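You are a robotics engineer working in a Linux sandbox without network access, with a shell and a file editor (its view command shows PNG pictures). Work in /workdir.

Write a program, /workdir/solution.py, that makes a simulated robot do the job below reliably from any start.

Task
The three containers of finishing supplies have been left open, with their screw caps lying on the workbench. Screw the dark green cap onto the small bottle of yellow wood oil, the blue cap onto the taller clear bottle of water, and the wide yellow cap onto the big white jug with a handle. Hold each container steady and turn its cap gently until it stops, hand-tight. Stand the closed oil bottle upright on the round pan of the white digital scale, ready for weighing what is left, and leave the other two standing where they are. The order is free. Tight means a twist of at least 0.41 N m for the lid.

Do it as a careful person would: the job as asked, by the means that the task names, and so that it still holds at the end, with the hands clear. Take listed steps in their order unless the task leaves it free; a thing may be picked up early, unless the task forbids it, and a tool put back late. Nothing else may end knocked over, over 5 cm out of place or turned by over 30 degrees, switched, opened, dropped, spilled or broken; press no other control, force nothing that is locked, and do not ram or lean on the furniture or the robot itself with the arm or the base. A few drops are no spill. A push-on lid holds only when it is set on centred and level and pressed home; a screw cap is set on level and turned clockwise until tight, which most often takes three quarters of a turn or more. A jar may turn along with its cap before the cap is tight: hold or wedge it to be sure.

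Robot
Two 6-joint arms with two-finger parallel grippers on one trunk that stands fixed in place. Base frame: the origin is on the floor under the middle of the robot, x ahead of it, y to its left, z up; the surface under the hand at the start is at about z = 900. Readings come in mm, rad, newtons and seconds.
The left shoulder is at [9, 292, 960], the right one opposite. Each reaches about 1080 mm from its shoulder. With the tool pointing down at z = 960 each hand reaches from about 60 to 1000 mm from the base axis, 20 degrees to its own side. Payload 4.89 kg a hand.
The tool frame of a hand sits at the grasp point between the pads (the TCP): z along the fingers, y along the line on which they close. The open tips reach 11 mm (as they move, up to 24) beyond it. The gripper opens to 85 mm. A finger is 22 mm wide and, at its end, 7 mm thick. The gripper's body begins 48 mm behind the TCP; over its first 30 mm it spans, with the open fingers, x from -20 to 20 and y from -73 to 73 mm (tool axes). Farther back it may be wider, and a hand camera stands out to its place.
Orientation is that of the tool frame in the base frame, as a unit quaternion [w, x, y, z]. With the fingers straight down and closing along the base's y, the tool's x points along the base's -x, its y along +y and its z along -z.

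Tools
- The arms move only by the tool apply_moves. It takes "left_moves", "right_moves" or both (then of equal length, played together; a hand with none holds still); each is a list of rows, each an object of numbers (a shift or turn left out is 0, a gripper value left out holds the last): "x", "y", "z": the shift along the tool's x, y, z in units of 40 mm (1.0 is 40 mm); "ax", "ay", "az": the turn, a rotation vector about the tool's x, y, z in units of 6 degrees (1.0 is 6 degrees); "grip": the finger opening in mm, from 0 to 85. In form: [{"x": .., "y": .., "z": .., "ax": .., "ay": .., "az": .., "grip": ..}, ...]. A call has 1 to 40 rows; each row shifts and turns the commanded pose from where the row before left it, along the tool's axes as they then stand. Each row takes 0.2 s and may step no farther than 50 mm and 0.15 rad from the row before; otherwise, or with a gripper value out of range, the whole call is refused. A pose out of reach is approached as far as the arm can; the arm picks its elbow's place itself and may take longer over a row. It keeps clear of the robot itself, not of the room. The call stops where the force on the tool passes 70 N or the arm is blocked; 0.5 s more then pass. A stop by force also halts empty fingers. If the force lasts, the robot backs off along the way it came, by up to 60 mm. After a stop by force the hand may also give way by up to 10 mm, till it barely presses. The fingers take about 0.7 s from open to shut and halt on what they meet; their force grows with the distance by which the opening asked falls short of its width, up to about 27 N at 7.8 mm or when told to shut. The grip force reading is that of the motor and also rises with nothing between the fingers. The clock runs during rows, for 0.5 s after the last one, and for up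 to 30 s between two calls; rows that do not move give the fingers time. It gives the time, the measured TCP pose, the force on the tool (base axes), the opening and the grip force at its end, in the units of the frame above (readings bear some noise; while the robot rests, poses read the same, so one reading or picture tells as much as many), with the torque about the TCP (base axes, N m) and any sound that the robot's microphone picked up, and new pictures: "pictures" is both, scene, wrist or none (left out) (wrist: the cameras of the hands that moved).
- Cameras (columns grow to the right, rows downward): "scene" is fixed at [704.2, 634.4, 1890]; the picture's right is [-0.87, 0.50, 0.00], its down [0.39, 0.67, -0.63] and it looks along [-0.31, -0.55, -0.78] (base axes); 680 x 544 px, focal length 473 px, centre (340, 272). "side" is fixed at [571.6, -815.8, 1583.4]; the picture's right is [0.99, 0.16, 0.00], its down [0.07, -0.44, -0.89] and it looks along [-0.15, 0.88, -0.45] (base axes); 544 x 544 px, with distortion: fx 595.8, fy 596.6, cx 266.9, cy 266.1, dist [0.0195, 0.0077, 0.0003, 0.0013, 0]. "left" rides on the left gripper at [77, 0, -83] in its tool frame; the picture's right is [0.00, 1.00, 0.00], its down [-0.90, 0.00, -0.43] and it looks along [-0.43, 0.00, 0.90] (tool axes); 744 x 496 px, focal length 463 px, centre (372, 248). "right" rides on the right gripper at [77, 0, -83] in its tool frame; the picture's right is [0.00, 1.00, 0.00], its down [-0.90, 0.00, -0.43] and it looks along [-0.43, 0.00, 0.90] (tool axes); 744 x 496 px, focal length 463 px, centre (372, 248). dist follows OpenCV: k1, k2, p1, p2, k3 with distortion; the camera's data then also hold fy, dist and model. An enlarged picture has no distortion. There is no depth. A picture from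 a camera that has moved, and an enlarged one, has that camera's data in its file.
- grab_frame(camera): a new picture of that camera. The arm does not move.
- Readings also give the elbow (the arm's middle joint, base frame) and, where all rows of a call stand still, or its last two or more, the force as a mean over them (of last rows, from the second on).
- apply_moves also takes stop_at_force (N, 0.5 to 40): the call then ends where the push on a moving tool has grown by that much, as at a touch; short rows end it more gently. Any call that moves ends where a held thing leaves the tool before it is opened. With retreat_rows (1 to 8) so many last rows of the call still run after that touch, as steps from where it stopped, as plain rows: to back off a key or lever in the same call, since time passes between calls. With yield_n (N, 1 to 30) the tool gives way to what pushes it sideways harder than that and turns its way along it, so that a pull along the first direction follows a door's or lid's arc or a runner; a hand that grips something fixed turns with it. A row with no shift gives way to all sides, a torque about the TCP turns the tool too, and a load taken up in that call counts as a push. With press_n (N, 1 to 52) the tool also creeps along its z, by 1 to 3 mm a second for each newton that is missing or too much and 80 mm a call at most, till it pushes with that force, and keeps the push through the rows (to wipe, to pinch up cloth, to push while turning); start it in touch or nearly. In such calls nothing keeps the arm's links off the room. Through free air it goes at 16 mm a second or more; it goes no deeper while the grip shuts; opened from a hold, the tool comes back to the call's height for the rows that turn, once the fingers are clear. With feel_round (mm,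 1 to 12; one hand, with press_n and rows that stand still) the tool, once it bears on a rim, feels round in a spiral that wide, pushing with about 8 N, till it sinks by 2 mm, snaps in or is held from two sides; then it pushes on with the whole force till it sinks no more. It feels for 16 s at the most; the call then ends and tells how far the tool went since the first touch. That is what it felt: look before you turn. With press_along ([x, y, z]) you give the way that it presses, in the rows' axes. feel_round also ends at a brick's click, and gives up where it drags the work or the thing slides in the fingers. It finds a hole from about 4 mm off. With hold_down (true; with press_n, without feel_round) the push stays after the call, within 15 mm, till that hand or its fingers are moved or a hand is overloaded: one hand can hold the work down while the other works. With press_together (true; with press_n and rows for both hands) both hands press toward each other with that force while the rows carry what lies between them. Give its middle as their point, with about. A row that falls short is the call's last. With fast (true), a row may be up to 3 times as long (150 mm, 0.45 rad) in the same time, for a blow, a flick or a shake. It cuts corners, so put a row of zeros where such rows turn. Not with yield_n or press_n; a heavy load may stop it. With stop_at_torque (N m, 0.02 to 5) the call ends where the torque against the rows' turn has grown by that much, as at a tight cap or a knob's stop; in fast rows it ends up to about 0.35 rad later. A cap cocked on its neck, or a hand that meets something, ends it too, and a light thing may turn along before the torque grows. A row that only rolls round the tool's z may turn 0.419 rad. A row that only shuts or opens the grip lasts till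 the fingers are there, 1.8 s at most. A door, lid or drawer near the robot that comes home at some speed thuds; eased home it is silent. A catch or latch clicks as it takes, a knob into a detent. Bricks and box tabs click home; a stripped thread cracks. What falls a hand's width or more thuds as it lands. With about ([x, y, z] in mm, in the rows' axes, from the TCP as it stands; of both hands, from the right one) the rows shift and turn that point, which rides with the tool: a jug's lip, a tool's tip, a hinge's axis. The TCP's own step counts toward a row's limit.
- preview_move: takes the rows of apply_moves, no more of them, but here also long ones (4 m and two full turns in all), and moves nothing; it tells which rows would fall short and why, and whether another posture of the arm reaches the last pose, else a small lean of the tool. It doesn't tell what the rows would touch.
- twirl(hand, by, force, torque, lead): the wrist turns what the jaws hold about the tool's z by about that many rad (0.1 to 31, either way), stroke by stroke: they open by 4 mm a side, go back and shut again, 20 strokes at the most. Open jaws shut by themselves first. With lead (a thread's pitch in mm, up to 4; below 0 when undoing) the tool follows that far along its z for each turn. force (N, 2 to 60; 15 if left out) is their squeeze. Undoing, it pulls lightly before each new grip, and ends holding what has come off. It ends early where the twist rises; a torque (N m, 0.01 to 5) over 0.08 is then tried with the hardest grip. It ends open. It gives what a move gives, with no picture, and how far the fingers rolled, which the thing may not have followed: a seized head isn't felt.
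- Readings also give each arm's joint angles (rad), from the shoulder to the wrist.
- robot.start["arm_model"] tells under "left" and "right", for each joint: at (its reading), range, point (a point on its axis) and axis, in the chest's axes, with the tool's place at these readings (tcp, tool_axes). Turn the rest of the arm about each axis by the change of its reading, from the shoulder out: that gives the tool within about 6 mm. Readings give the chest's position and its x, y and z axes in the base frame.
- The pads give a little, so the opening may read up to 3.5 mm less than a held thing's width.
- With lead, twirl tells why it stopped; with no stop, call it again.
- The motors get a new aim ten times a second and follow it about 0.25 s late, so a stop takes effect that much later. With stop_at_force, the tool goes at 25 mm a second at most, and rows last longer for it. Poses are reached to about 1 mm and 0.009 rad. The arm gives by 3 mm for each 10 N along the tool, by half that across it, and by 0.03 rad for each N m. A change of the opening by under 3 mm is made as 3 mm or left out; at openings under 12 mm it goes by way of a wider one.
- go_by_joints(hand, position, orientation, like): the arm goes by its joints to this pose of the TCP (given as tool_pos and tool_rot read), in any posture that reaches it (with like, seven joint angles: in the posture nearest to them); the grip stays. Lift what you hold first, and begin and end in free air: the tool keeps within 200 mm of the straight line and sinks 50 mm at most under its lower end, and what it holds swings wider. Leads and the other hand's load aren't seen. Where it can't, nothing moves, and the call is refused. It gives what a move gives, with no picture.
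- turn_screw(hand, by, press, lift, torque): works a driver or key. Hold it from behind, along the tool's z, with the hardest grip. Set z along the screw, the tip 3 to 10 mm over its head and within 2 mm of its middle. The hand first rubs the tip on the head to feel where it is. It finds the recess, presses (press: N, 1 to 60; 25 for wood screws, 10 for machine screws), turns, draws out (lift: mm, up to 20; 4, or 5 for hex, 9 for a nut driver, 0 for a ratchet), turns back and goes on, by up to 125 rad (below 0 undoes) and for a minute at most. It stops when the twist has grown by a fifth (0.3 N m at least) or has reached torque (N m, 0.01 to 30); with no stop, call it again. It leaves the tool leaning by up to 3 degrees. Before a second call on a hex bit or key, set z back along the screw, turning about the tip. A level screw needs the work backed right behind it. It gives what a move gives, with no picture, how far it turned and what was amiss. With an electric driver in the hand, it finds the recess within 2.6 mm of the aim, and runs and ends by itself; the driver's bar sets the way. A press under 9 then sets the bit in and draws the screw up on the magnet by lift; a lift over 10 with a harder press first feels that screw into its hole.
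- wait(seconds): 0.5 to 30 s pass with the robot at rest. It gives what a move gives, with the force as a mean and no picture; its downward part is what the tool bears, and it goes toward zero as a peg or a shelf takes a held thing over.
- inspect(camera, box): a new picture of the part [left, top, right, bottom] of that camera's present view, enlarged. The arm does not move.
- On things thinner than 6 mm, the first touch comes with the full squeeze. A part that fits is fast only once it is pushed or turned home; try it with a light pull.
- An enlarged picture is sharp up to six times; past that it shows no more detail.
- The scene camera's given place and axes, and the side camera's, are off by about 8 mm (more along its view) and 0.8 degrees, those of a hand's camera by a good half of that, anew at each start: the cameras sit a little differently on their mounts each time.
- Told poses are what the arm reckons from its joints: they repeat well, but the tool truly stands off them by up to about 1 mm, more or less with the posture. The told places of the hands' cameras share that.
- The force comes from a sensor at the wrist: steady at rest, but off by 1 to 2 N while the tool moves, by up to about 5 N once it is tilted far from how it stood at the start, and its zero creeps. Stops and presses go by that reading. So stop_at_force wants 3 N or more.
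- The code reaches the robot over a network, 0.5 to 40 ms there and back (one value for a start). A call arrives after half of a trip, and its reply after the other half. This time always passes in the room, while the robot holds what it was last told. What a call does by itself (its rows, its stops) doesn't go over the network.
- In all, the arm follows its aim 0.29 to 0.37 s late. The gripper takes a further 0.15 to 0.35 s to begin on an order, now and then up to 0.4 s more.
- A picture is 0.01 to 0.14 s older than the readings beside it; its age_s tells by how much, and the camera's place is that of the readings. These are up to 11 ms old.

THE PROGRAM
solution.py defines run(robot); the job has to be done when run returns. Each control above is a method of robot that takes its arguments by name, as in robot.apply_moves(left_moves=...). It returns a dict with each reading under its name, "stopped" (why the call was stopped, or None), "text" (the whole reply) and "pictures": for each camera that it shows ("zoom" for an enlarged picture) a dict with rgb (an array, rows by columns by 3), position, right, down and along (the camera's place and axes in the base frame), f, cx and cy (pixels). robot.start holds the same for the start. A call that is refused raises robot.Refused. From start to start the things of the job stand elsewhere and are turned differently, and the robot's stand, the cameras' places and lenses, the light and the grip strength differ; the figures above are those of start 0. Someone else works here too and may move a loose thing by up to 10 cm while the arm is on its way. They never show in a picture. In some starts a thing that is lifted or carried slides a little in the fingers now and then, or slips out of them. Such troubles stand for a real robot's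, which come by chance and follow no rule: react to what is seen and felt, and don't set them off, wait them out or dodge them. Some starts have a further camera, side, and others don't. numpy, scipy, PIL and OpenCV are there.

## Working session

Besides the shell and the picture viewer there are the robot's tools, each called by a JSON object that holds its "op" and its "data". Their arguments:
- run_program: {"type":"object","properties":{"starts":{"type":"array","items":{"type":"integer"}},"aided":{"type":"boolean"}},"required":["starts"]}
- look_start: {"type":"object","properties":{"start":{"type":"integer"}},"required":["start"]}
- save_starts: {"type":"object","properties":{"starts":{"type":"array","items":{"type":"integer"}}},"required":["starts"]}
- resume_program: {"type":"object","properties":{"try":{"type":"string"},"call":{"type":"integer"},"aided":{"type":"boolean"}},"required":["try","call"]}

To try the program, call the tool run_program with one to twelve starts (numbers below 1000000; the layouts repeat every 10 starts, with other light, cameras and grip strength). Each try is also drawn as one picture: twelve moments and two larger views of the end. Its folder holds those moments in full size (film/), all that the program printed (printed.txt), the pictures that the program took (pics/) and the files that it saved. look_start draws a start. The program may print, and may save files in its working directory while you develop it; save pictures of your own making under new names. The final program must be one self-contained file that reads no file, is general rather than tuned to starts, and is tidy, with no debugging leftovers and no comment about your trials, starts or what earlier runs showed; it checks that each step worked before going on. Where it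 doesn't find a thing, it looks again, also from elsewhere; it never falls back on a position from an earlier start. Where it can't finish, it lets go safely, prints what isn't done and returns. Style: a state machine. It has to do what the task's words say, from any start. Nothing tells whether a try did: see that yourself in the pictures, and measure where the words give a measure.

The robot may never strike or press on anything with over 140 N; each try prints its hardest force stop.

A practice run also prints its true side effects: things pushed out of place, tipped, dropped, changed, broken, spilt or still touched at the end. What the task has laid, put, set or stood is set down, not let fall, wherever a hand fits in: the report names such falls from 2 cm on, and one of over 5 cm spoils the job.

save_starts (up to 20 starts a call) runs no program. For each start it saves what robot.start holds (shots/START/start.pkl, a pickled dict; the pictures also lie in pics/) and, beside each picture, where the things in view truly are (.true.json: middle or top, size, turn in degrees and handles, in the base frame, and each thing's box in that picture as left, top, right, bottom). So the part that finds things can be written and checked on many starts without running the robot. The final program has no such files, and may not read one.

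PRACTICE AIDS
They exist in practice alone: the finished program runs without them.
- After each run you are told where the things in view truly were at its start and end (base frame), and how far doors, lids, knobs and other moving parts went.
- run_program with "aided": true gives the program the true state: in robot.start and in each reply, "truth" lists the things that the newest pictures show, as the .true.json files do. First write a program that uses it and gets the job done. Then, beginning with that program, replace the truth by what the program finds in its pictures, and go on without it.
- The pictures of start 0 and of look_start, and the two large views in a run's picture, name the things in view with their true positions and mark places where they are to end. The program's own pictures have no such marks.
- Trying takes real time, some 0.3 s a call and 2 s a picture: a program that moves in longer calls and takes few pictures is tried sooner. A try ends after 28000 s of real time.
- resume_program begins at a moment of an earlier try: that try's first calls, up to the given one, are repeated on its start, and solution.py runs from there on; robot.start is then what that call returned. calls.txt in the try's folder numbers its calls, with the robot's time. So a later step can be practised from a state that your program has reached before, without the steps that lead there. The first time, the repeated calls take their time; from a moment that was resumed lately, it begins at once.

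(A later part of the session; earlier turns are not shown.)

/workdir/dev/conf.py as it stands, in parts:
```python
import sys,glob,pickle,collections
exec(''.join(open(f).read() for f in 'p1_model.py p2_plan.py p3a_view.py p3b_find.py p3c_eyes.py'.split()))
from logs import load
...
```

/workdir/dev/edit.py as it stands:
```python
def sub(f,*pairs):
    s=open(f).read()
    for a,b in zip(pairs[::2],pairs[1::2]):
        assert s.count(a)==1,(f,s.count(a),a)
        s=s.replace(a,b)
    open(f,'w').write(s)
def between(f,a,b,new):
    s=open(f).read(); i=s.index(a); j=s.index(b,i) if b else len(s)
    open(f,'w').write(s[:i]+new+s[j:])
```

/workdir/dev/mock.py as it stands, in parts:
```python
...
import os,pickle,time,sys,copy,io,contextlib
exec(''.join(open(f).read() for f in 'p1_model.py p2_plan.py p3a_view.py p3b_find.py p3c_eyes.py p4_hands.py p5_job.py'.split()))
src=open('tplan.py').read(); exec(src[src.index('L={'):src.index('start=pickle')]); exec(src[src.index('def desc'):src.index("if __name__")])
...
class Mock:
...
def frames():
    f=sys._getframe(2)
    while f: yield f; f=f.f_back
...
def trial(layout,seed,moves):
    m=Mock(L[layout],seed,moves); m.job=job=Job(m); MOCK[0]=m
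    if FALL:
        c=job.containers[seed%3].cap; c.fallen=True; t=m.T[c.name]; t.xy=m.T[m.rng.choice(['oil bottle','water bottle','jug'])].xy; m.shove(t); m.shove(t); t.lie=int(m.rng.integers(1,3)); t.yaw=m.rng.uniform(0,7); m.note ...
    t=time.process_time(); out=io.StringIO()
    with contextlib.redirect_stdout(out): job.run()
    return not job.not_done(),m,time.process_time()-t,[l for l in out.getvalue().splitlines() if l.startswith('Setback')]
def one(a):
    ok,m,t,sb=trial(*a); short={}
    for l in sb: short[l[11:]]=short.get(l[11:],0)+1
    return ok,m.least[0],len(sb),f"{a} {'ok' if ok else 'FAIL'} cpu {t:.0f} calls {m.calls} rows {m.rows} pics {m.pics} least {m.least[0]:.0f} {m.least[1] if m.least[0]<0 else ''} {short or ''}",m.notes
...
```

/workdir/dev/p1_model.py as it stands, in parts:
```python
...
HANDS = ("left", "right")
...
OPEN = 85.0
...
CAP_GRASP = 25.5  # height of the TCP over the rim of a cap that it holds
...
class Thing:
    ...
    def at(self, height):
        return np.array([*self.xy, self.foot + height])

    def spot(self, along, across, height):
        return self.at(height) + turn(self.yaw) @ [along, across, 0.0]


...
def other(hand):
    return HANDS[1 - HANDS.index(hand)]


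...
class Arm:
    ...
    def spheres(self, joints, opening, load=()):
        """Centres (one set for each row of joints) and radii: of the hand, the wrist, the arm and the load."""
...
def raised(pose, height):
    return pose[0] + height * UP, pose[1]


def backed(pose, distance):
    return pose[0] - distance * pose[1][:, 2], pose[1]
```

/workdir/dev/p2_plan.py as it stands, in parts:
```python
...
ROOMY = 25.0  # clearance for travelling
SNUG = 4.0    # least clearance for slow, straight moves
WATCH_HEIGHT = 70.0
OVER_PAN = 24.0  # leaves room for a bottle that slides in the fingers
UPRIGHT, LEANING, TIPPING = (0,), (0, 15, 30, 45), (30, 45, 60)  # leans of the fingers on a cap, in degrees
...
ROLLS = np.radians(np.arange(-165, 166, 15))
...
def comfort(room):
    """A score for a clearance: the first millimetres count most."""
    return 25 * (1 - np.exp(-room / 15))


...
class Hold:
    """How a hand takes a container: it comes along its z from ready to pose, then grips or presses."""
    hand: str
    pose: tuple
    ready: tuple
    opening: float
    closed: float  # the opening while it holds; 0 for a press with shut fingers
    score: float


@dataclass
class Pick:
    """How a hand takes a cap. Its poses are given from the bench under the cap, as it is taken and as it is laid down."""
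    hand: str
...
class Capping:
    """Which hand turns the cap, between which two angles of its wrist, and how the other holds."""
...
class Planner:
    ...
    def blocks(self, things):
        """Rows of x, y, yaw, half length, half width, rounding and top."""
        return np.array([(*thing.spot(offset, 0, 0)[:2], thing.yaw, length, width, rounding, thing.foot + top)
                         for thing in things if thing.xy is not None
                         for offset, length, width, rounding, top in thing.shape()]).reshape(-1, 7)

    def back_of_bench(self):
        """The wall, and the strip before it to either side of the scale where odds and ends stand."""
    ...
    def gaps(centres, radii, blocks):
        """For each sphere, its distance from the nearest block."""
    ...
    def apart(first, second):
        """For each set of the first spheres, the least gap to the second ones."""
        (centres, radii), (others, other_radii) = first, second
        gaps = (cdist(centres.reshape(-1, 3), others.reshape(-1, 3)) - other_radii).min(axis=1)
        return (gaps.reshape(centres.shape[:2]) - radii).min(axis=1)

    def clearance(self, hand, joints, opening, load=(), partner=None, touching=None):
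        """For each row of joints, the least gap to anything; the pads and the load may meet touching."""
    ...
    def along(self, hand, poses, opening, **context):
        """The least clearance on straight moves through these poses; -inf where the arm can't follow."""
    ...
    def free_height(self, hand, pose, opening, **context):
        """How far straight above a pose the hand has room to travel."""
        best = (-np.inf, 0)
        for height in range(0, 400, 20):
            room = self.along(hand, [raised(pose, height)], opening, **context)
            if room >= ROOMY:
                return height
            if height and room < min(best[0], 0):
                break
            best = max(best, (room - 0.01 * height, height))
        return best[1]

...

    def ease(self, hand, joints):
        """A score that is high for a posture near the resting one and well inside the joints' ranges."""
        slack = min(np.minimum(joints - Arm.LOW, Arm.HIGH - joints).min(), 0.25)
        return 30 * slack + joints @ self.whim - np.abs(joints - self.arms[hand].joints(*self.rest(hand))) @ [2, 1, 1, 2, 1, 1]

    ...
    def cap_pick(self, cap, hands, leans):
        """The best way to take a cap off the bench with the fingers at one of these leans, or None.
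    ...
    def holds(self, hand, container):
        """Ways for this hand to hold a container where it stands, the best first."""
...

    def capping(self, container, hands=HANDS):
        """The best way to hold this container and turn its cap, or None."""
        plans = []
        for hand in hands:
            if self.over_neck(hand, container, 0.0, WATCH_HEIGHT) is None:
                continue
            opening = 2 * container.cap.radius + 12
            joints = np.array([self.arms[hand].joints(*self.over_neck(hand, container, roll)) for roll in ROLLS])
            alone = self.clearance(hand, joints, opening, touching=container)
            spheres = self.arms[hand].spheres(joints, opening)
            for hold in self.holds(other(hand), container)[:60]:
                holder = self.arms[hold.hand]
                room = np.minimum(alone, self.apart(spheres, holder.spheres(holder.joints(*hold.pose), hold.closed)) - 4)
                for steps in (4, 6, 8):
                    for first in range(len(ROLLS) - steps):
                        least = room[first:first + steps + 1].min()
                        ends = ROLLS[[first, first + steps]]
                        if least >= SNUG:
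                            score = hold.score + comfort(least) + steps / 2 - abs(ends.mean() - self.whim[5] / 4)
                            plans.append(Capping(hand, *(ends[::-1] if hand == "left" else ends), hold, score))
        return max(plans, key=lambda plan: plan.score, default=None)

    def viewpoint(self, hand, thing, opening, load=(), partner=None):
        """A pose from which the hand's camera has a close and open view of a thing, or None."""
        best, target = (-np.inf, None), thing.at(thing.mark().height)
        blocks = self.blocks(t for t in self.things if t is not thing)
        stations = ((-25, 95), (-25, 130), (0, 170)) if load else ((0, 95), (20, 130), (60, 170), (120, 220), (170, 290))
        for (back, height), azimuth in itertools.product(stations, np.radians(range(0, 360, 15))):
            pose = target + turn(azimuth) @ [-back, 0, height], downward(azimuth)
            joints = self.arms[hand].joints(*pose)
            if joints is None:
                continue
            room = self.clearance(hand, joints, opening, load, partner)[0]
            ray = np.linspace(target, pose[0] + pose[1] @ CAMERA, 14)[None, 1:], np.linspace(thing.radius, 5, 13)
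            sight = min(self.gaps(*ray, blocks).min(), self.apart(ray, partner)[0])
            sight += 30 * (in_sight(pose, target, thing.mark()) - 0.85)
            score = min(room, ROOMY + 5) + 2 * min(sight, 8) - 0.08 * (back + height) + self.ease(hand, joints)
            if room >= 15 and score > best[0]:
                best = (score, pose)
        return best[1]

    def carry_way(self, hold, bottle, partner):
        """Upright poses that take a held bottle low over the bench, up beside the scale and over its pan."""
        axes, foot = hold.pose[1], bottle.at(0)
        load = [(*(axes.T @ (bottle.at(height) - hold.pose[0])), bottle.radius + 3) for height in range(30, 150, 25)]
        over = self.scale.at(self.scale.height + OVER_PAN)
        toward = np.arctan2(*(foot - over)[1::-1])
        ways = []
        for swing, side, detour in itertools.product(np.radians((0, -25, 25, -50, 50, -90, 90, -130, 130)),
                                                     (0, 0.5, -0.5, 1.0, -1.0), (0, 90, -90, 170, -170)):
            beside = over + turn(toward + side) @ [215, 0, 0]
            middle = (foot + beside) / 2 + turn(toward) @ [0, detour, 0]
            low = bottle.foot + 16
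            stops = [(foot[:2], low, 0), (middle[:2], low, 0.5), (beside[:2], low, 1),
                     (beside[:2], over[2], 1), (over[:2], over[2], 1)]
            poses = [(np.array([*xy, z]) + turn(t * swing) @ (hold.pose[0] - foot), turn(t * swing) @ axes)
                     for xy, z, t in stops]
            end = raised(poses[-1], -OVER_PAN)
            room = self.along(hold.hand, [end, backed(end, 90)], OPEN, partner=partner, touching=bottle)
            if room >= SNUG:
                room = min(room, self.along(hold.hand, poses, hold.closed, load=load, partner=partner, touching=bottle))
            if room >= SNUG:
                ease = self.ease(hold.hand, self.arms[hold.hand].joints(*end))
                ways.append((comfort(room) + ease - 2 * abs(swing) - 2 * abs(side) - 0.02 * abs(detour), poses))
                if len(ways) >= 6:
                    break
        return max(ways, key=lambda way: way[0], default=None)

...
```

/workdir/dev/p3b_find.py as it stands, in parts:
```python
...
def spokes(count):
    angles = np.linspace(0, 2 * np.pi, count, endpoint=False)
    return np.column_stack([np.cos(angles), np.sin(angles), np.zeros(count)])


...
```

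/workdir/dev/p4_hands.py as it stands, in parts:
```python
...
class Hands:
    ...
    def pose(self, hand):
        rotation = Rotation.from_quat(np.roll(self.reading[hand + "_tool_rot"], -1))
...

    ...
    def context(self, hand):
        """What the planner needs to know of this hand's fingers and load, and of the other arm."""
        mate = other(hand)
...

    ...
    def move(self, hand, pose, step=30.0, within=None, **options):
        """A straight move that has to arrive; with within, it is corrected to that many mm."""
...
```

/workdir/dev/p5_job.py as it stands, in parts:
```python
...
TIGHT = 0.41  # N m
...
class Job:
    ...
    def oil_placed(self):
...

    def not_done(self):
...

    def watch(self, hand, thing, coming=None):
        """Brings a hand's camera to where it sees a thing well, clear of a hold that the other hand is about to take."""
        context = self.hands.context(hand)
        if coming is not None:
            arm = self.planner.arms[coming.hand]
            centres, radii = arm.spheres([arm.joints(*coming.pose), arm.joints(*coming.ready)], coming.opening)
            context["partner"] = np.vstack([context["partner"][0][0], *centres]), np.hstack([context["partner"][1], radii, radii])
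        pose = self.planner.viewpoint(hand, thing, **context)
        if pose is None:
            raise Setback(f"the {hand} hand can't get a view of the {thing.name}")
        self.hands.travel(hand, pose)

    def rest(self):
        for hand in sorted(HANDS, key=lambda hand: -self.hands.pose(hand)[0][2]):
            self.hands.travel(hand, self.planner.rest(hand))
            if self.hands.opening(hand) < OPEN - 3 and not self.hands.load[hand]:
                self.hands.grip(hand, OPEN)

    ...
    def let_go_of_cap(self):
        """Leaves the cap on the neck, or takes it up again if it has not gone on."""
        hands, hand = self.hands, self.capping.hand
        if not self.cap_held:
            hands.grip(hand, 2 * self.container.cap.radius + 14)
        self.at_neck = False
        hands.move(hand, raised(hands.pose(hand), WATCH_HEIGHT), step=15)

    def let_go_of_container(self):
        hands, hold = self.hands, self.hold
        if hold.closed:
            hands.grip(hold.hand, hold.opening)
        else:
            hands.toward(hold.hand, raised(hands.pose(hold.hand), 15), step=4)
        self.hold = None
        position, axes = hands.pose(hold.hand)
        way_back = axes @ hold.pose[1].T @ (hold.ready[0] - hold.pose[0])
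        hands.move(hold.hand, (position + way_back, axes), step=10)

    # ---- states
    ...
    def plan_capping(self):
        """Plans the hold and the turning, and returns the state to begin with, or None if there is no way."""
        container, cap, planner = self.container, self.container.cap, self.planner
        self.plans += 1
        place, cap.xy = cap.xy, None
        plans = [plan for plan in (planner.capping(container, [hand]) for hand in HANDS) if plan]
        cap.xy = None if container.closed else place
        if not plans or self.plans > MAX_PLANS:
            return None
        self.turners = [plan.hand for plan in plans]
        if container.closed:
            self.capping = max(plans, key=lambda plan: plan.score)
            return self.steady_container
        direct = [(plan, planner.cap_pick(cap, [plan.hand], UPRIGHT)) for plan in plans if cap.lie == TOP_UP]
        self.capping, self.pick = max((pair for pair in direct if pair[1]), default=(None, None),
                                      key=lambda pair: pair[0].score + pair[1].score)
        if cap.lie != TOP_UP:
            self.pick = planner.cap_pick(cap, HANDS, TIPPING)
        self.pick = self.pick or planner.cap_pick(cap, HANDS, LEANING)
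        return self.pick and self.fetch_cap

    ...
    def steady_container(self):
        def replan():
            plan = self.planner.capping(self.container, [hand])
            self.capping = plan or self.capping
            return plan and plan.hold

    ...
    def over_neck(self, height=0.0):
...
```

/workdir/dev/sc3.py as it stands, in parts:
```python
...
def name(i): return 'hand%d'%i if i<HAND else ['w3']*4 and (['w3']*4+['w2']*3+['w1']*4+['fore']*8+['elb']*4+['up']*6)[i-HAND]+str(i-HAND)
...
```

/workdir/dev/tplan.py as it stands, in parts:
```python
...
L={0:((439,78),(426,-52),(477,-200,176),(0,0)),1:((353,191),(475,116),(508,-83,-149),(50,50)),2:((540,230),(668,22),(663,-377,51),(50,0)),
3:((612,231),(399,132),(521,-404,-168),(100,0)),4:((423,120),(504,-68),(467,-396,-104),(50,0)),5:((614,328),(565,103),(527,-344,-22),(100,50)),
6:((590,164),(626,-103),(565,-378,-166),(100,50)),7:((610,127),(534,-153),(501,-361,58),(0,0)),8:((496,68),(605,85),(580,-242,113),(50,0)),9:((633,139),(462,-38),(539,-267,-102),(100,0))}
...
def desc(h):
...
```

```bash
cd /workdir/dev; sed -n '/^L={/,/^start=pickle/p' tplan.py; cat > gaps.py <<'E'
exec(open('mock.py').read().split("if __name__")[0])
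def mingap(m):
    out={}
    for n in ('oil bottle','water bottle','jug'):
        t=m.T[n]; ring=np.array([t.spot(u,v,10) for u in (-85,-40,0,40,85) for v in (-59,0,59)]) if n=='jug' else t.at(10)+t.radius*spokes(24)
        out[n[:3]]=[round(m.P.gaps(ring,0,m.P.blocks([x])).min()) for x in m.T.values() if x is not t]
    return out
if __name__=='__main__':
    for k in L:
        m=Mock(L[k],0,0); d=np.array(L[k][3]); print(k,[(np.array(p[:2])-d).tolist() for p in L[k][:3]],{a:min(b) for a,b in mingap(m).items()})
E
python gaps.py
```

```text
L={0:((439,78),(426,-52),(477,-200,176),(0,0)),1:((353,191),(475,116),(508,-83,-149),(50,50)),2:((540,230),(668,22),(663,-377,51),(50,0)),
3:((612,231),(399,132),(521,-404,-168),(100,0)),4:((423,120),(504,-68),(467,-396,-104),(50,0)),5:((614,328),(565,103),(527,-344,-22),(100,50)),
6:((590,164),(626,-103),(565,-378,-166),(100,50)),7:((610,127),(534,-153),(501,-361,58),(0,0)),8:((496,68),(605,85),(580,-242,113),(50,0)),9:((633,139),(462,-38),(539,-267,-102),(100,0))}
start=pickle.load(open('../shots/0/start.pkl','rb'))Traceback (most recent call last):
  File "/workdir/dev/gaps.py", line 1, in <module>
    exec(open('mock.py').read().split("if __name__")[0])
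    ~~~~^^^^^^^^^^^^^^^^^^^^^^^^^^^^^^^^^^^^^^^^^^^^^^^^
  File "<string>", line 4
    src=open('tplan.py').read(); exec(src[src.index('L={'):src.index('start=pickle')]); exec(src[src.index('def desc'):src.index("
                                                                                                                                 ^
SyntaxError: unterminated string literal (detected at line 4)
```

```bash
cd /workdir/dev; sed -i '1s/.*/from mock import */' gaps.py; python gaps.py
```

```text
0 [[439, 78], [426, -52], [477, -200]] {'oil': 64, 'wat': 48, 'jug': 51}
1 [[303, 141], [425, 66], [458, -133]] {'oil': 44, 'wat': 72, 'jug': 64}
2 [[490, 230], [618, 22], [613, -377]] {'oil': 103, 'wat': 113, 'jug': 259}
3 [[512, 231], [299, 132], [421, -404]] {'oil': 81, 'wat': 28, 'jug': 142}
4 [[373, 120], [454, -68], [417, -396]] {'oil': 54, 'wat': 138, 'jug': 104}
5 [[514, 278], [465, 53], [427, -394]] {'oil': 72, 'wat': 111, 'jug': 104}
6 [[490, 114], [526, -153], [465, -428]] {'oil': 146, 'wat': 163, 'jug': 160}
7 [[610, 127], [534, -153], [501, -361]] {'oil': 43, 'wat': 78, 'jug': 74}
8 [[446, 68], [555, 85], [530, -242]] {'oil': 44, 'wat': 44, 'jug': 119}
9 [[533, 139], [362, -38], [439, -267]] {'oil': 96, 'wat': 54, 'jug': 67}
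```

```bash
cd /workdir/dev; cat > rnd.py <<'E'
from gaps import *
def sample(seed):
    rng=np.random.default_rng(seed)
    while True:
        d=np.array([(0,0),(50,0),(50,0),(50,50),(100,0),(100,50),(0,50)][rng.integers(7)])
        o=rng.uniform((300,50),(620,300))+d; w=rng.uniform((290,-170),(630,150))+d; j=rng.uniform((400,-430),(620,-110))+d
        lay=tuple(o.round()),tuple(w.round()),(*j.round(),round(rng.uniform(-180,180))),tuple(d)
        g=mingap(Mock(lay,0,0))
        if min(min(v) for v in g.values())>=25 and min(g['oil'][0],g['oil'][1],g['wat'][1])>=40: return lay
def go(seed):
    L[seed]=sample(seed); return one((seed,seed,0)),[[int(x) for x in p] for p in L[seed]]
if __name__=='__main__':
    from multiprocessing import Pool
    seeds=eval(sys.argv[1]); R=[]
    with Pool(2) as pool:
        for (ok,least,n,line,notes),lay in pool.imap(go,seeds):
            R.append(ok)
            if len(sys.argv)>2 or not ok or least<-1 or n: print(line[:330],lay,flush=True)
            if len(sys.argv)>2: print('     ',' | '.join(notes))
    print(sum(R),'of',len(R))
E
export OMP_NUM_THREADS=1 OPENBLAS_NUM_THREADS=1; nohup python rnd.py "range(1000,1160)" > tmp/rnd1.txt 2>&1 &
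sleep 570; cat tmp/rnd1.txt
```

```text
(1002, 1002, 0) ok cpu 20 calls 371 rows 1708 pics 89 least 4  {'let_go: no free way for the left arm': 1} [[514, 237], [522, -62], [622, -370, -137], [100, 0]]
(1004, 1004, 0) FAIL cpu 263 calls 393 rows 1627 pics 77 least 12  {'choose: no way to go on': 16} [[599, 239], [679, 77], [616, -269, -40], [50, 0]]
(1010, 1010, 0) FAIL cpu 17 calls 182 rows 709 pics 35 least 9  {'set_down: the left hand did not get through: out of reach': 1, 'recover: the left hand did not get through: out of reach': 18} [[571, 279], [724, 102], [664, -299, 23], [100, 0]]
(1011, 1011, 0) ok cpu 20 calls 368 rows 1792 pics 89 least -2 ['toward', 'move', 'let_go_of_container', 'let_go']  [[432, 211], [376, -26], [630, -63, 142], [50, 50]]
(1014, 1014, 0) FAIL cpu 38 calls 1042 rows 4315 pics 282 least 11  {'choose: no way to go on; the scale is not found': 16} [[587, 274], [727, -6], [551, -160, 53], [100, 0]]
```

```bash
sleep 575; tail -n +6 /workdir/dev/tmp/rnd1.txt | cut -c1-300
```

```text
(1027, 1027, 0) FAIL cpu 216 calls 342 rows 1180 pics 74 least 9  {'choose: no way to go on': 16} [[558, 233], [610, 118], [437, -360, -165], [0, 0]]
(1039, 1039, 0) ok cpu 20 calls 364 rows 1783 pics 88 least -32 ['toward', 'move', 'let_go_of_container', 'let_go']  [[504, 238], [599, 104], [645, -166, 58], [50, 50]]
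(1042, 1042, 0) FAIL cpu 23 calls 186 rows 730 pics 36 least 12  {'set_down: the left hand did not get through: out of reach': 1, 'recover: the left hand did not get through: out of reach': 18} [[637, 253], [485, -58], [709, -333, -81], [100, 0]]
(1044, 1044, 0) ok cpu 23 calls 359 rows 1633 pics 86 least -18 ['toward', 'move', 'let_go_of_container', 'let_go']  [[510, 134], [441, -18], [526, -227, 47], [0, 0]]
(1045, 1045, 0) ok cpu 22 calls 371 rows 1725 pics 89 least 7  {'let_go: no free way for the left arm': 1} [[497, 230], [580, 71], [621, -318, -141], [100, 0]]
(1048, 1048, 0) ok cpu 22 calls 386 rows 1752 pics 91 least 3  {"steady_container: the right hand can't get a view of the oil bottle": 1} [[493, 217], [557, -57], [545, -377, 5], [50, 0]]
(1055, 1055, 0) ok cpu 18 calls 372 rows 1696 pics 89 least -6 ['toward', 'move', 'let_go_of_container', 'let_go']  [[379, 246], [476, -120], [531, -298, -15], [50, 50]]
(1058, 1058, 0) ok cpu 27 calls 427 rows 1981 pics 96 least 4  {"steady_container: the right hand can't get a view of the oil bottle": 2} [[351, 219], [559, 35], [596, -268, -39], [0, 50]]
(1059, 1059, 0) FAIL cpu 10 calls 181 rows 713 pics 35 least 9  {'set_down: the left hand did not get through: out of reach': 1, 'recover: the left hand did not get through: out of reach': 18} [[504, 158], [497, 19], [708, -194, -152], [100, 0]]
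(1065, 1065, 0) ok cpu 27 calls 514 rows 2314 pics 124 least 10  {'steady_container: no free way for the left arm': 2} [[511, 260], [681, -102], [688, -354, -141], [100, 0]]
(1080, 1080, 0) FAIL cpu 18 calls 354 rows 1370 pics 70 least 15  {'choose: no way to go on': 16} [[674, 190], [551, 149], [578, -118, -59], [100, 0]]
(1081, 1081, 0) FAIL cpu 18 calls 356 rows 1269 pics 70 least 13  {'choose: no way to go on': 16} [[698, 134], [470, 125], [546, -214, -123], [100, 0]]
(1087, 1087, 0) ok cpu 36 calls 364 rows 1712 pics 88 least -6 ['toward', 'lower', 'carry_bottle', 'run']  [[587, 314], [588, 43], [500, -102, -49], [50, 50]]
```

```bash
sleep 575
```

```text
(no output)
```

```bash
sleep 575; tail -n +6 /workdir/dev/tmp/rnd1.txt | cut -c1-300
```

```text
(1027, 1027, 0) FAIL cpu 216 calls 342 rows 1180 pics 74 least 9  {'choose: no way to go on': 16} [[558, 233], [610, 118], [437, -360, -165], [0, 0]]
(1039, 1039, 0) ok cpu 20 calls 364 rows 1783 pics 88 least -32 ['toward', 'move', 'let_go_of_container', 'let_go']  [[504, 238], [599, 104], [645, -166, 58], [50, 50]]
(1042, 1042, 0) FAIL cpu 23 calls 186 rows 730 pics 36 least 12  {'set_down: the left hand did not get through: out of reach': 1, 'recover: the left hand did not get through: out of reach': 18} [[637, 253], [485, -58], [709, -333, -81], [100, 0]]
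(1044, 1044, 0) ok cpu 23 calls 359 rows 1633 pics 86 least -18 ['toward', 'move', 'let_go_of_container', 'let_go']  [[510, 134], [441, -18], [526, -227, 47], [0, 0]]
(1045, 1045, 0) ok cpu 22 calls 371 rows 1725 pics 89 least 7  {'let_go: no free way for the left arm': 1} [[497, 230], [580, 71], [621, -318, -141], [100, 0]]
(1048, 1048, 0) ok cpu 22 calls 386 rows 1752 pics 91 least 3  {"steady_container: the right hand can't get a view of the oil bottle": 1} [[493, 217], [557, -57], [545, -377, 5], [50, 0]]
(1055, 1055, 0) ok cpu 18 calls 372 rows 1696 pics 89 least -6 ['toward', 'move', 'let_go_of_container', 'let_go']  [[379, 246], [476, -120], [531, -298, -15], [50, 50]]
(1058, 1058, 0) ok cpu 27 calls 427 rows 1981 pics 96 least 4  {"steady_container: the right hand can't get a view of the oil bottle": 2} [[351, 219], [559, 35], [596, -268, -39], [0, 50]]
(1059, 1059, 0) FAIL cpu 10 calls 181 rows 713 pics 35 least 9  {'set_down: the left hand did not get through: out of reach': 1, 'recover: the left hand did not get through: out of reach': 18} [[504, 158], [497, 19], [708, -194, -152], [100, 0]]
(1065, 1065, 0) ok cpu 27 calls 514 rows 2314 pics 124 least 10  {'steady_container: no free way for the left arm': 2} [[511, 260], [681, -102], [688, -354, -141], [100, 0]]
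(1080, 1080, 0) FAIL cpu 18 calls 354 rows 1370 pics 70 least 15  {'choose: no way to go on': 16} [[674, 190], [551, 149], [578, -118, -59], [100, 0]]
(1081, 1081, 0) FAIL cpu 18 calls 356 rows 1269 pics 70 least 13  {'choose: no way to go on': 16} [[698, 134], [470, 125], [546, -214, -123], [100, 0]]
(1087, 1087, 0) ok cpu 36 calls 364 rows 1712 pics 88 least -6 ['toward', 'lower', 'carry_bottle', 'run']  [[587, 314], [588, 43], [500, -102, -49], [50, 50]]
(1099, 1099, 0) ok cpu 29 calls 506 rows 2375 pics 121 least 12  {'steady_container: no free way for the left arm': 2} [[694, 108], [713, -41], [689, -308, -133], [100, 50]]
(1100, 1100, 0) ok cpu 28 calls 430 rows 2003 pics 101 least 8  {"steady_container: the right hand can't get a view of the oil bottle": 3} [[317, 195], [583, -42], [463, -377, 126], [0, 0]]
(1116, 1116, 0) ok cpu 22 calls 364 rows 1785 pics 88 least -22 ['toward', 'move', 'let_go_of_container', 'let_go']  [[539, 184], [659, 67], [649, -199, 133], [50, 0]]
(1119, 1119, 0) FAIL cpu 16 calls 301 rows 1059 pics 65 least 3  {'choose: no way to go on': 16} [[542, 327], [323, 176], [471, -82, 163], [0, 50]]
(1124, 1124, 0) ok cpu 26 calls 302 rows 1420 pics 74 least -50 ['toward', 'give_up', 'run', 'trial'] {'let_go: the right hand has no room where it has to go': 1, 'recover: the right hand has no room where it has to go': 18} [[550, 300], [631, 9], [567, -421, -6], [50, 0]]
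(1128, 1128, 0) ok cpu 22 calls 345 rows 1604 pics 84 least -43 ['toward', 'move', 'let_go_of_container', 'let_go']  [[469, 242], [487, 120], [596, -384, -81], [0, 0]]
(1143, 1143, 0) ok cpu 19 calls 373 rows 1847 pics 89 least -14 ['toward', 'move', 'let_go_of_container', 'let_go']  [[536, 156], [395, 199], [709, -140, 47], [100, 50]]
(1145, 1145, 0) ok cpu 20 calls 369 rows 1739 pics 89 least -29 ['toward', 'move', 'let_go_of_container', 'let_go']  [[528, 224], [592, -20], [475, -288, 17], [50, 50]]
(1147, 1147, 0) ok cpu 28 calls 368 rows 1718 pics 89 least -2 ['toward', 'lower', 'carry_bottle', 'run']  [[575, 207], [431, 24], [618, -233, -143], [50, 0]]
(1154, 1154, 0) ok cpu 18 calls 364 rows 1709 pics 89 least -4 ['toward', 'lower', 'carry_bottle', 'run']  [[482, 169], [497, 5], [584, -179, -34], [100, 0]]
(1156, 1156, 0) ok cpu 19 calls 355 rows 1652 pics 85 least -19 ['toward', 'move', 'let_go_of_container', 'let_go']  [[487, 203], [546, 76], [500, -173, 42], [0, 50]]
(1157, 1157, 0) ok cpu 26 calls 328 rows 1441 pics 71 least 3  {'choose: no way to go on': 4} [[620, 215], [457, 50], [499, -172, 89], [50, 0]]
(1159, 1159, 0) FAIL cpu 5 calls 125 rows 517 pics 28 least -10 ['toward', 'give_up', 'run', 'trial'] {'let_go: the right hand did not get through: out of reach': 1, 'recover: the right hand did not get through: out of reach': 18} [[566, 205], [562, -9], [550, -175, 17], [50, 0]]
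150 of 160
```

```bash
cd /workdir/dev; cat > dbgm.py <<'E'
from rnd import *
import mock
seed=int(sys.argv[1]); L[seed]=sample(seed)
def parts(m,h):
    P=m.P; c,r=P.arms[h].spheres(m.q[h],m.r[h+'_grip_width']); o=P.arms[other(h)].spheres(m.q[other(h)],m.r[other(h)+'_grip_width'])
    out={t.name[:5]:(round(float(g.min())),int(g.argmin())) for t in m.T.values() if t.xy is not None for g in [P.gaps(c,r,P.blocks([t]))[0]] if g.min()<10}
    d=cdist(c[0],o[0][0])-r[:,None]-o[1]; out['partner']=(round(float(d.min())),tuple(int(x) for x in np.unravel_index(d.argmin(),d.shape)))
    out['back']=round(float(P.gaps(c,r,P.back_of_bench()).min()))
    return out
_a=Mock.apply_moves
def a(s,left_moves=None,right_moves=None,**o):
    r=_a(s,left_moves,right_moves,**o); h='left' if left_moves else 'right'
    names=[f.f_code.co_name for f in frames()][1:7]
    if any(k in names for k in sys.argv[2].split(',')) and a.n<int(sys.argv[3]):
        a.n+=1; print(h[0],s.job.container.name[:3],[n for n in names if n not in('follow','toward','play','run','trial')][:3],s.pose[h][0].round(),s.q[h].round(2),parts(s,h),r['stopped'] or '',file=sys.stderr)
    return r
a.n=0; Mock.apply_moves=a
ok,least,n,line,notes=one((seed,seed,0)); print(line[:300]); print(' | '.join(notes))
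E
export OMP_NUM_THREADS=1 OPENBLAS_NUM_THREADS=1; (python dbgm.py 1128 let_go_of_container,let_go_of_cap 30 2>&1 | tail -8 | cut -c1-260; python dbgm.py 1159 let_go_of_container,let_go_of_cap 12 2>&1 | tail -9 | cut -c1-260) > tmp/a.txt & python dbgm.py 1059 set_down,carry_bottle 12 2>&1 | tail -14 | cut -c1-260; wait; cat tmp/a.txt
```

```text
l oil ['move', 'carry_bottle'] [511. 157. 988.] [0.24 0.62 1.18 0.89 1.52 0.04] {'oil b': (-1, 0), 'partner': (393, (87, 87)), 'back': 218} 
l oil ['move', 'carry_bottle'] [596. 183. 988.] [ 0.37  0.75  0.99  0.91  2.02 -0.39] {'partner': (362, (78, 28)), 'back': 233} 
l oil ['move', 'carry_bottle'] [677. 212. 988.] [ 0.4   0.58  1.38  1.68  2.45 -1.21] {'partner': (353, (78, 78)), 'back': 252} 
l oil ['lower', 'carry_bottle'] [677. 212. 972.] [ 0.4   0.6   1.4   1.71  2.45 -1.21] {'partner': (354, (78, 78)), 'back': 252} 
l oil ['move', 'carry_bottle'] [ 677.  212. 1033.] [ 0.4   0.55  1.32  1.58  2.45 -1.21] {'partner': (350, (78, 78)), 'back': 252} 
l oil ['move', 'carry_bottle'] [ 880.  284. 1033.] [ 0.23  0.96  0.64  1.53  2.48 -1.48] {'partner': (392, (80, 87)), 'back': 49} 
l oil ['lower', 'set_down', 'set_down'] [ 880.  284. 1009.] [ 0.23  0.97  0.69  1.59  2.48 -1.48] {'partner': (392, (80, 87)), 'back': 49} 
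l oil ['grip', 'grip', 'let_go_of_container'] [ 880.  284. 1009.] [ 0.23  0.97  0.69  1.59  2.48 -1.48] {'partner': (392, (80, 87)), 'back': 39} 
l oil ['move', 'let_go_of_container', 'leave_bottle'] [ 869.  223. 1077.] [ 0.3   1.07  0.3   1.2   2.47 -1.36] {'partner': (378, (81, 87)), 'back': 50} 
r oil ['move', 'travel', 'rest'] [ 330. -330. 1350.] [-0.17 -0.39  1.3   0.92  1.57 -0.17] {'partner': (378, (87, 81)), 'back': 575} 
l oil ['move', 'travel', 'rest'] [ 869.  223. 1077.] [ 0.3   1.07  0.3   1.2   2.47 -1.36] {'partner': (378, (81, 87)), 'back': 50} out of reach
(1059, 1059, 0) FAIL cpu 11 calls 181 rows 713 pics 35 least 9  {'set_down: the left hand did not get through: out of reach': 1, 'recover: the left hand did not get through: out of reach': 18}
oil:r60 left az-140 dip20 h58 up grip s31 | carry left az170 dip38 h72 up grip s32
l wat ['grip', 'grip', 'let_go_of_container'] [493. 126. 985.] [-0.01  0.38  1.67  1.16  0.83 -2.64] {'water': (5, 0), 'partner': (87, (52, 8)), 'back': 116} 
l wat ['move', 'let_go_of_container', 'let_go'] [ 541.  184. 1045.] [-0.1   0.42  1.44  0.92  0.91 -2.71] {'partner': (113, (17, 8)), 'back': 62} 
r jug ['grip', 'grip', 'let_go_of_cap'] [ 596. -384. 1178.] [-0.18  0.07  1.41  1.48  1.57  1.05] {'jug': (6, 8), 'partner': (33, (50, 52)), 'back': 167} 
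r jug ['move', 'let_go_of_cap', 'let_go'] [ 596. -384. 1247.] [-0.18  0.1   1.19  1.3   1.57  1.05] {'partner': (77, (30, 54)), 'back': 224} 
l jug ['let_go_of_container', 'let_go'] [ 606. -303. 1153.] [ 0.6   0.8   0.69  1.89  0.87 -1.  ] {'jug': (4, 12), 'partner': (71, (53, 50)), 'back': 154} 
l jug ['move', 'let_go_of_container', 'let_go'] [ 610. -283. 1199.] [ 0.57  0.78  0.61  1.76  0.86 -1.03] {'partner': (54, (52, 50)), 'back': 191} 
(1128, 1128, 0) ok cpu 23 calls 345 rows 1604 pics 84 least -43 ['follow', 'toward', 'move', 'let_go_of_container'] 
oil:r60 left az-170 dip20 h58 up grip s31 | carry left az-150 dip38 h72 up grip s31 | wat:r60 left az-130 dip28 h85 dn grip s27 | jug:r120 left az-100 dip45 h243 dn press s24
r oil ['grip', 'grip', 'let_go_of_cap'] [ 566.  205. 1064.] [0.72 0.8  0.65 1.45 1.57 0.26] {'oil b': (7, 0), 'partner': (17, (29, 52)), 'back': 292} 
r oil ['move', 'let_go_of_cap', 'let_go'] [ 566.  205. 1134.] [0.72 0.89 0.3  1.18 1.57 0.26] {'partner': (46, (8, 52)), 'back': 292} 
l oil ['grip', 'grip', 'let_go_of_container'] [570. 212. 972.] [-0.15  0.39  1.63  1.34  0.91 -2.49] {'partner': (46, (52, 8)), 'back': 88} 
l oil ['move', 'let_go_of_container', 'let_go'] [ 601.  266. 1040.] [-0.23  0.4   1.41  1.1   0.96 -2.56] {'partner': (73, (52, 29)), 'back': 28} 
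(1159, 1159, 0) FAIL cpu 5 calls 125 rows 517 pics 28 least -10 ['follow', 'toward', 'give_up', 'run'] {'let_go: the right hand did not get through: out of reach': 1, 'recover: the right hand did not get through: out of reach': 18}
oil:r60 left az-120 dip38 h72 dn grip s28
```

```bash
cd /workdir/dev; export OMP_NUM_THREADS=1 OPENBLAS_NUM_THREADS=1; (python dbgm.py 1128 let_go_of_container,take_hold 30 2>&1 | head -12 | cut -c1-200 ) > tmp/a.txt & python dbgm.py 1039 let_go_of_container 12 2>&1 | tail -14 | cut -c1-260; wait; cat tmp/a.txt
```

```text
l oil ['grip', 'grip', 'let_go_of_container'] [504. 238. 958.] [-0.05  0.66  1.34  0.79  1.29  0.11] {'partner': (19, (78, 50)), 'back': 82} 
l oil ['move', 'let_go_of_container', 'let_go'] [ 573.  263. 1005.] [-0.08  0.78  1.    0.57  1.31  0.1 ] {'partner': (-32, (78, 50)), 'back': 28} 
l oil ['grip', 'grip', 'let_go_of_container'] [ 830.  334. 1009.] [ 0.18  0.77  1.07  1.83  2.48 -1.55] {'partner': (390, (87, 87)), 'back': 39} 
l oil ['move', 'let_go_of_container', 'leave_bottle'] [ 819.  273. 1077.] [ 0.26  0.78  0.86  1.52  2.47 -1.43] {'partner': (382, (78, 28)), 'back': 50} 
l wat ['grip', 'grip', 'let_go_of_container'] [604. 110. 985.] [ 0.02  0.63  1.28  1.04  0.81 -2.62] {'water': (5, 8), 'partner': (85, (52, 8)), 'back': 111} 
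l wat ['move', 'let_go_of_container', 'let_go'] [ 652.  168. 1045.] [-0.06  0.7   1.    0.78  0.88 -2.68] {'partner': (110, (52, 8)), 'back': 46} 
l jug ['grip', 'grip', 'let_go_of_container'] [ 684. -103. 1085.] [ 0.29  0.69  1.    1.61  0.67 -1.67] {'jug': (7, 0), 'partner': (83, (52, 12)), 'back': 82} 
l jug ['move', 'let_go_of_container', 'let_go'] [ 701.  -58. 1122.] [ 0.23  0.67  0.92  1.43  0.67 -1.77] {'partner': (111, (54, 28)), 'back': 125} 
(1039, 1039, 0) ok cpu 21 calls 364 rows 1783 pics 88 least -32 ['follow', 'toward', 'move', 'let_go_of_container'] 
oil:r60 left az-160 dip20 h58 up grip s32 | carry left az-150 dip38 h72 up grip s31 | wat:r60 left az-130 dip28 h85 dn grip s27 | jug:r120 left az-110 dip38 h185 dn grip s29
l oil ['move', 'take_hold', 'steady_container'] [ 541.  255. 1005.] [-0.01  0.74  1.06  0.59  1.42  0.06] {'partner': (18, (78, 49)), 'back': 19} 
l oil ['move', 'take_hold', 'steady_container'] [469. 242. 958.] [0.01 0.62 1.4  0.81 1.4  0.06] {'partner': (31, (50, 12)), 'back': 47} 
l oil ['grip', 'grip', 'take_hold'] [469. 242. 958.] [0.01 0.62 1.4  0.81 1.4  0.06] {'oil b': (-1, 1), 'partner': (31, (50, 12)), 'back': 47} 
l oil ['grip', 'grip', 'let_go_of_container'] [469. 242. 958.] [0.01 0.62 1.4  0.81 1.4  0.06] {'partner': (12, (78, 50)), 'back': 47} 
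l oil ['move', 'let_go_of_container', 'let_go'] [ 541.  255. 1005.] [-0.01  0.74  1.06  0.59  1.42  0.06] {'partner': (-43, (78, 50)), 'back': 19} 
l oil ['move', 'take_hold', 'take_bottle'] [ 529.  276. 1040.] [-0.14  0.42  1.36  0.91  1.27  0.25] {'partner': (387, (87, 87)), 'back': 59} 
l oil ['move', 'take_hold', 'take_bottle'] [476. 245. 972.] [-0.09  0.36  1.64  1.13  1.24  0.27] {'partner': (387, (87, 87)), 'back': 104} 
l oil ['grip', 'grip', 'take_hold'] [476. 245. 972.] [-0.09  0.36  1.64  1.13  1.24  0.27] {'oil b': (-1, 8), 'partner': (387, (87, 87)), 'back': 104} 
l oil ['grip', 'grip', 'let_go_of_container'] [ 780.  284. 1009.] [ 0.26  0.7   1.17  1.76  2.47 -1.43] {'partner': (384, (78, 28)), 'back': 40} 
l oil ['move', 'let_go_of_container', 'leave_bottle'] [ 769.  223. 1077.] [ 0.34  0.71  0.95  1.45  2.46 -1.3 ] {'partner': (369, (78, 28)), 'back': 50} 
l wat ['move', 'take_hold', 'steady_container'] [ 541.  184. 1045.] [-0.1   0.42  1.44  0.92  0.91 -2.71] {'partner': (96, (52, 8)), 'back': 62} 
l wat ['move', 'take_hold', 'steady_container'] [493. 126. 985.] [-0.01  0.38  1.67  1.16  0.83 -2.64] {'water': (5, 0), 'partner': (71, (52, 8)), 'back': 116} 
```

```bash
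cd /workdir/dev; python - <<'E'
from edit import *
sub('p2_plan.py','''    closed: float  # the opening while it holds; 0 for a press with shut fingers
    score: float
''','''    closed: float  # the opening while it holds; 0 for a press with shut fingers
    score: float

    def retreat(self, pose):
        """Where the hand draws back to if it lets go at this pose."""
        return pose[0] + pose[1] @ self.pose[1].T @ (self.ready[0] - self.pose[0]), pose[1]
''',
'''            if height and room < min(best[0], 0):
                break
''','''            if room == -np.inf or room < min(best[0], 0):
                break
''',
'''    def ease(self, hand, joints):''','''    def swept(self, hold):
        """The spheres that an arm fills as it takes a hold or gives it up."""
        arm = self.arms[hold.hand]
        centres, radii = arm.spheres([arm.joints(*hold.pose), arm.joints(*hold.ready)], hold.opening)
        return np.vstack(centres), np.tile(radii, 2)

    def ease(self, hand, joints):''',
'''self.along(hold.hand, [end, backed(end, 90)], OPEN, partner=partner, touching=bottle)''',
'''self.along(hold.hand, [end, raised(hold.retreat(end), 12)], OPEN, partner=partner, touching=bottle)''',
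'WATCH_HEIGHT = 70.0\n','OFF_NECK = 35.0  # how far a hand rises to be clear of a neck and its cap\n')
between('p2_plan.py','    def capping(','    def viewpoint','''    def capping(self, container, hand):
        """The best way for this hand to turn a container's cap while the other holds it, or None."""
        if self.over_neck(hand, container, 0.0, 2 * OFF_NECK) is None:
            return None
        cap, arm, holder, plans = container.cap, self.arms[hand], self.arms[other(hand)], []
        joints = np.array([arm.joints(*self.over_neck(hand, container, roll, height))
                           for height in (0, OFF_NECK) for roll in ROLLS])
        alone = self.clearance(hand, joints, 2 * cap.radius + 12, touching=container)
        spheres = arm.spheres(joints, 2 * cap.radius + 12)
        for hold in self.holds(other(hand), container)[:60]:
            room = np.minimum(alone, self.apart(spheres, holder.spheres(holder.joints(*hold.pose), hold.closed)) - 4)
            room, strokes = room.reshape(2, -1).min(axis=0), []
            for steps in (4, 6, 8):
                for first in range(len(ROLLS) - steps):
                    least = room[first:first + steps + 1].min()
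                    ends = ROLLS[[first, first + steps]]
                    if least >= SNUG:
                        score = hold.score + comfort(least) + steps / 2 - abs(ends.mean() - self.whim[5] / 4)
                        strokes.append(Capping(hand, *(ends[::-1] if hand == "left" else ends), hold, score))
            plans += heapq.nlargest(1, strokes, key=lambda plan: plan.score)
        load = [(0, 0, CAP_GRASP - cap.height / 2, cap.radius + 2)]
        for plan in sorted(plans, key=lambda plan: -plan.score):
            if self.viewpoint(hand, container, 2 * cap.radius, load, self.swept(plan.hold)):
                return plan
        return None

''')
sub('p5_job.py','''        if coming is not None:
            arm = self.planner.arms[coming.hand]
            centres, radii = arm.spheres([arm.joints(*coming.pose), arm.joints(*coming.ready)], coming.opening)
            context["partner"] = np.vstack([context["partner"][0][0], *centres]), np.hstack([context["partner"][1], radii, radii])
''','''        if hold is not None:
            (centres, radii), (more_centres, more_radii) = context["partner"], self.planner.swept(hold)
            context["partner"] = np.vstack([centres[0], more_centres]), np.hstack([radii, more_radii])
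''','''    def watch(self, hand, thing, coming=None):
        """Brings a hand's camera to where it sees a thing well, clear of a hold that the other hand is about to take."""
''','''    def watch(self, hand, thing, hold=None):
        """Brings a hand's camera to where it sees a thing well, out of the way of the other hand's hold."""
''','''        """Leaves the cap on the neck, or takes it up again if it has not gone on."""
''','''        """Leaves the cap on the neck, or takes it up again if it has not gone on, and makes way for the other hand."""
''','''        hands.move(hand, raised(hands.pose(hand), WATCH_HEIGHT), step=15)
''','''        hands.move(hand, raised(hands.pose(hand), OFF_NECK), step=15)
        self.watch(hand, self.container, self.hold)
''','''        position, axes = hands.pose(hold.hand)
        way_back = axes @ hold.pose[1].T @ (hold.ready[0] - hold.pose[0])
        hands.move(hold.hand, (position + way_back, axes), step=10)
''','''        hands.move(hold.hand, hold.retreat(hands.pose(hold.hand)), step=10)
''','planner.capping(container, [hand])','planner.capping(container, hand)','self.planner.capping(self.container, [hand])','self.planner.capping(self.container, hand)')
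E
grep -n "WATCH_HEIGHT\|\.capping(" p*.py; export OMP_NUM_THREADS=1 OPENBLAS_NUM_THREADS=1; time python rnd.py "[1010,1011,1039,1042,1044,1048,1055,1058,1059,1100,1116,1124,1128,1143,1145,1156,1159,1002,1045,1065,1099]" | cut -c1-300
```

```text
p5_job.py:229:        plans = [plan for plan in (planner.capping(container, hand) for hand in HANDS) if plan]
p5_job.py:304:            plan = self.planner.capping(self.container, hand)
(1124, 1124, 0) ok cpu 28 calls 309 rows 1436 pics 74 least -60 ['toward', 'give_up', 'run', 'trial'] {'let_go: the right hand has no room where it has to go': 1, 'recover: the right hand has no room where it has to go': 18} [[550, 300], [631, 9], [567, -421, -6], [50, 0]]
(1045, 1045, 0) ok cpu 29 calls 454 rows 2069 pics 106 least 10  {'steady_container: no free way for the left arm': 1} [[497, 230], [580, 71], [621, -318, -141], [100, 0]]
(1065, 1065, 0) ok cpu 29 calls 523 rows 2388 pics 124 least 9  {'steady_container: no free way for the left arm': 2} [[511, 260], [681, -102], [688, -354, -141], [100, 0]]
21 of 21
real	4m30.780s
user	8m37.131s
sys	0m3.731s
```

```bash
cd /workdir/dev; python - <<'E'
from edit import *
sub('p5_job.py','''        for hand in sorted(HANDS, key=lambda hand: -self.hands.pose(hand)[0][2]):
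''','''        """Parks the hands, the higher one first unless the other arm is in its place."""
        def order(hand):
            room = self.planner.along(hand, [self.planner.rest(hand)], **self.hands.context(hand))
            return room < ROOMY, -self.hands.pose(hand)[0][2]

        for hand in sorted(HANDS, key=order):
''')
E
cat > stuck.py <<'E'
from rnd import *
import mock
def go2(seed):
    L[seed]=sample(seed); mock.MAX_SETBACKS=2
    ok,m,t,sb=trial(seed,seed,0); j=m.job; P=j.planner; out=[str([[int(x) for x in p] for p in L[seed]]),str(j.not_done()),str(sb[:1])]
    for c in j.containers:
        if c.twist<TIGHT:
            place,c.cap.xy=c.cap.xy,None
            out.append(f'{c.name}: '+' '.join(f"{h}: reach {P.over_neck(h,c,0,70) is not None} holds(other) {len(P.holds(other(h),c))} plan {P.capping(c,h) is not None};" for h in HANDS))
            c.cap.xy=place; out.append(f'   cap at {place} picks '+str([(h,P.cap_pick(c.cap,[h],UPRIGHT) is not None,P.cap_pick(c.cap,[h],LEANING) is not None) for h in HANDS]))
    if j.oil.twist and not j.oil_placed():
        for h in HANDS:
            hs=P.holds(h,j.oil); w=[x for x in hs if x.pose[1][2,0]>0 and x.pose[1][2,2]<-.4]; out.append(f'carry {h} holds {len(hs)} watching {len(w)} '+' '.join(desc(x) for x in w[:3]))
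    return seed,'\n   '.join(out)
if __name__=='__main__':
    from multiprocessing import Pool
    with Pool(2) as p:
        for s,t in p.imap(go2,eval(sys.argv[1])): print(s,t)
E
export OMP_NUM_THREADS=1 OPENBLAS_NUM_THREADS=1; time python stuck.py "[1004,1027,1080,1081,1119,1157,1014,1124]" | cut -c1-260
```

```text
1004 [[599, 239], [679, 77], [616, -269, -40], [50, 0]]
   ["Not done: the oil bottle does not stand on the scale's pan."]
   ['Setback in choose: no way to go on']
   carry left holds 71 watching 34 left az20 dip38 h72 up grip s24 left az30 dip38 h72 up grip s23 left az20 dip38 h58 up grip s22
   carry right holds 51 watching 22 right az10 dip38 h72 up grip s28 right az0 dip38 h72 up grip s27 right az10 dip38 h58 up grip s26
1027 [[558, 233], [610, 118], [437, -360, -165], [0, 0]]
   ["Not done: the oil bottle does not stand on the scale's pan."]
   ['Setback in choose: no way to go on']
   carry left holds 49 watching 24 left az-30 dip38 h72 up grip s39 left az20 dip38 h72 up grip s38 left az-30 dip38 h58 up grip s37
   carry right holds 36 watching 16 right az10 dip38 h72 up grip s27 right az10 dip38 h58 up grip s25 right az20 dip38 h72 up grip s25
1080 [[674, 190], [551, 149], [578, -118, -59], [100, 0]]
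   ['Not done: the dark green cap is not tight on the oil bottle.', "Not done: the oil bottle does not stand on the scale's pan."]
   ['Setback in choose: no way to go on']
   oil bottle: left: reach True holds(other) 0 plan False; right: reach False holds(other) 59 plan False;
      cap at [430.45675379 269.97452367] picks [('left', True, True), ('right', True, True)]
1081 [[698, 134], [470, 125], [546, -214, -123], [100, 0]]
   ['Not done: the dark green cap is not tight on the oil bottle.', "Not done: the oil bottle does not stand on the scale's pan."]
   ['Setback in choose: no way to go on']
   oil bottle: left: reach True holds(other) 0 plan False; right: reach False holds(other) 83 plan False;
      cap at [429.78549265 269.6052608 ] picks [('left', True, True), ('right', True, True)]
1119 [[542, 327], [323, 176], [471, -82, 163], [0, 50]]
   ['Not done: the dark green cap is not tight on the oil bottle.', "Not done: the oil bottle does not stand on the scale's pan."]
   ['Setback in choose: no way to go on']
   oil bottle: left: reach True holds(other) 0 plan False; right: reach False holds(other) 57 plan False;
      cap at [330.35620437 320.05886973] picks [('left', True, True), ('right', True, True)]
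1157 [[620, 215], [457, 50], [499, -172, 89], [50, 0]]
   ['Not done: the dark green cap is not tight on the oil bottle.', "Not done: the oil bottle does not stand on the scale's pan."]
   ['Setback in choose: no way to go on']
   oil bottle: left: reach True holds(other) 0 plan False; right: reach False holds(other) 73 plan False;
      cap at [379.71069816 270.25970561] picks [('left', True, True), ('right', True, True)]
1014 [[587, 274], [727, -6], [551, -160, 53], [100, 0]]
   ['Not done: the blue cap is not tight on the water bottle.']
   ['Setback in choose: no way to go on; the scale is not found']
   water bottle: left: reach False holds(other) 13 plan False; right: reach False holds(other) 60 plan False;
      cap at [399.70763435  50.19143276] picks [('left', True, True), ('right', True, True)]
1124 [[550, 300], [631, 9], [567, -421, -6], [50, 0]]
   []
   []
real	2m8.201s
user	3m54.703s
sys	0m4.669s
```

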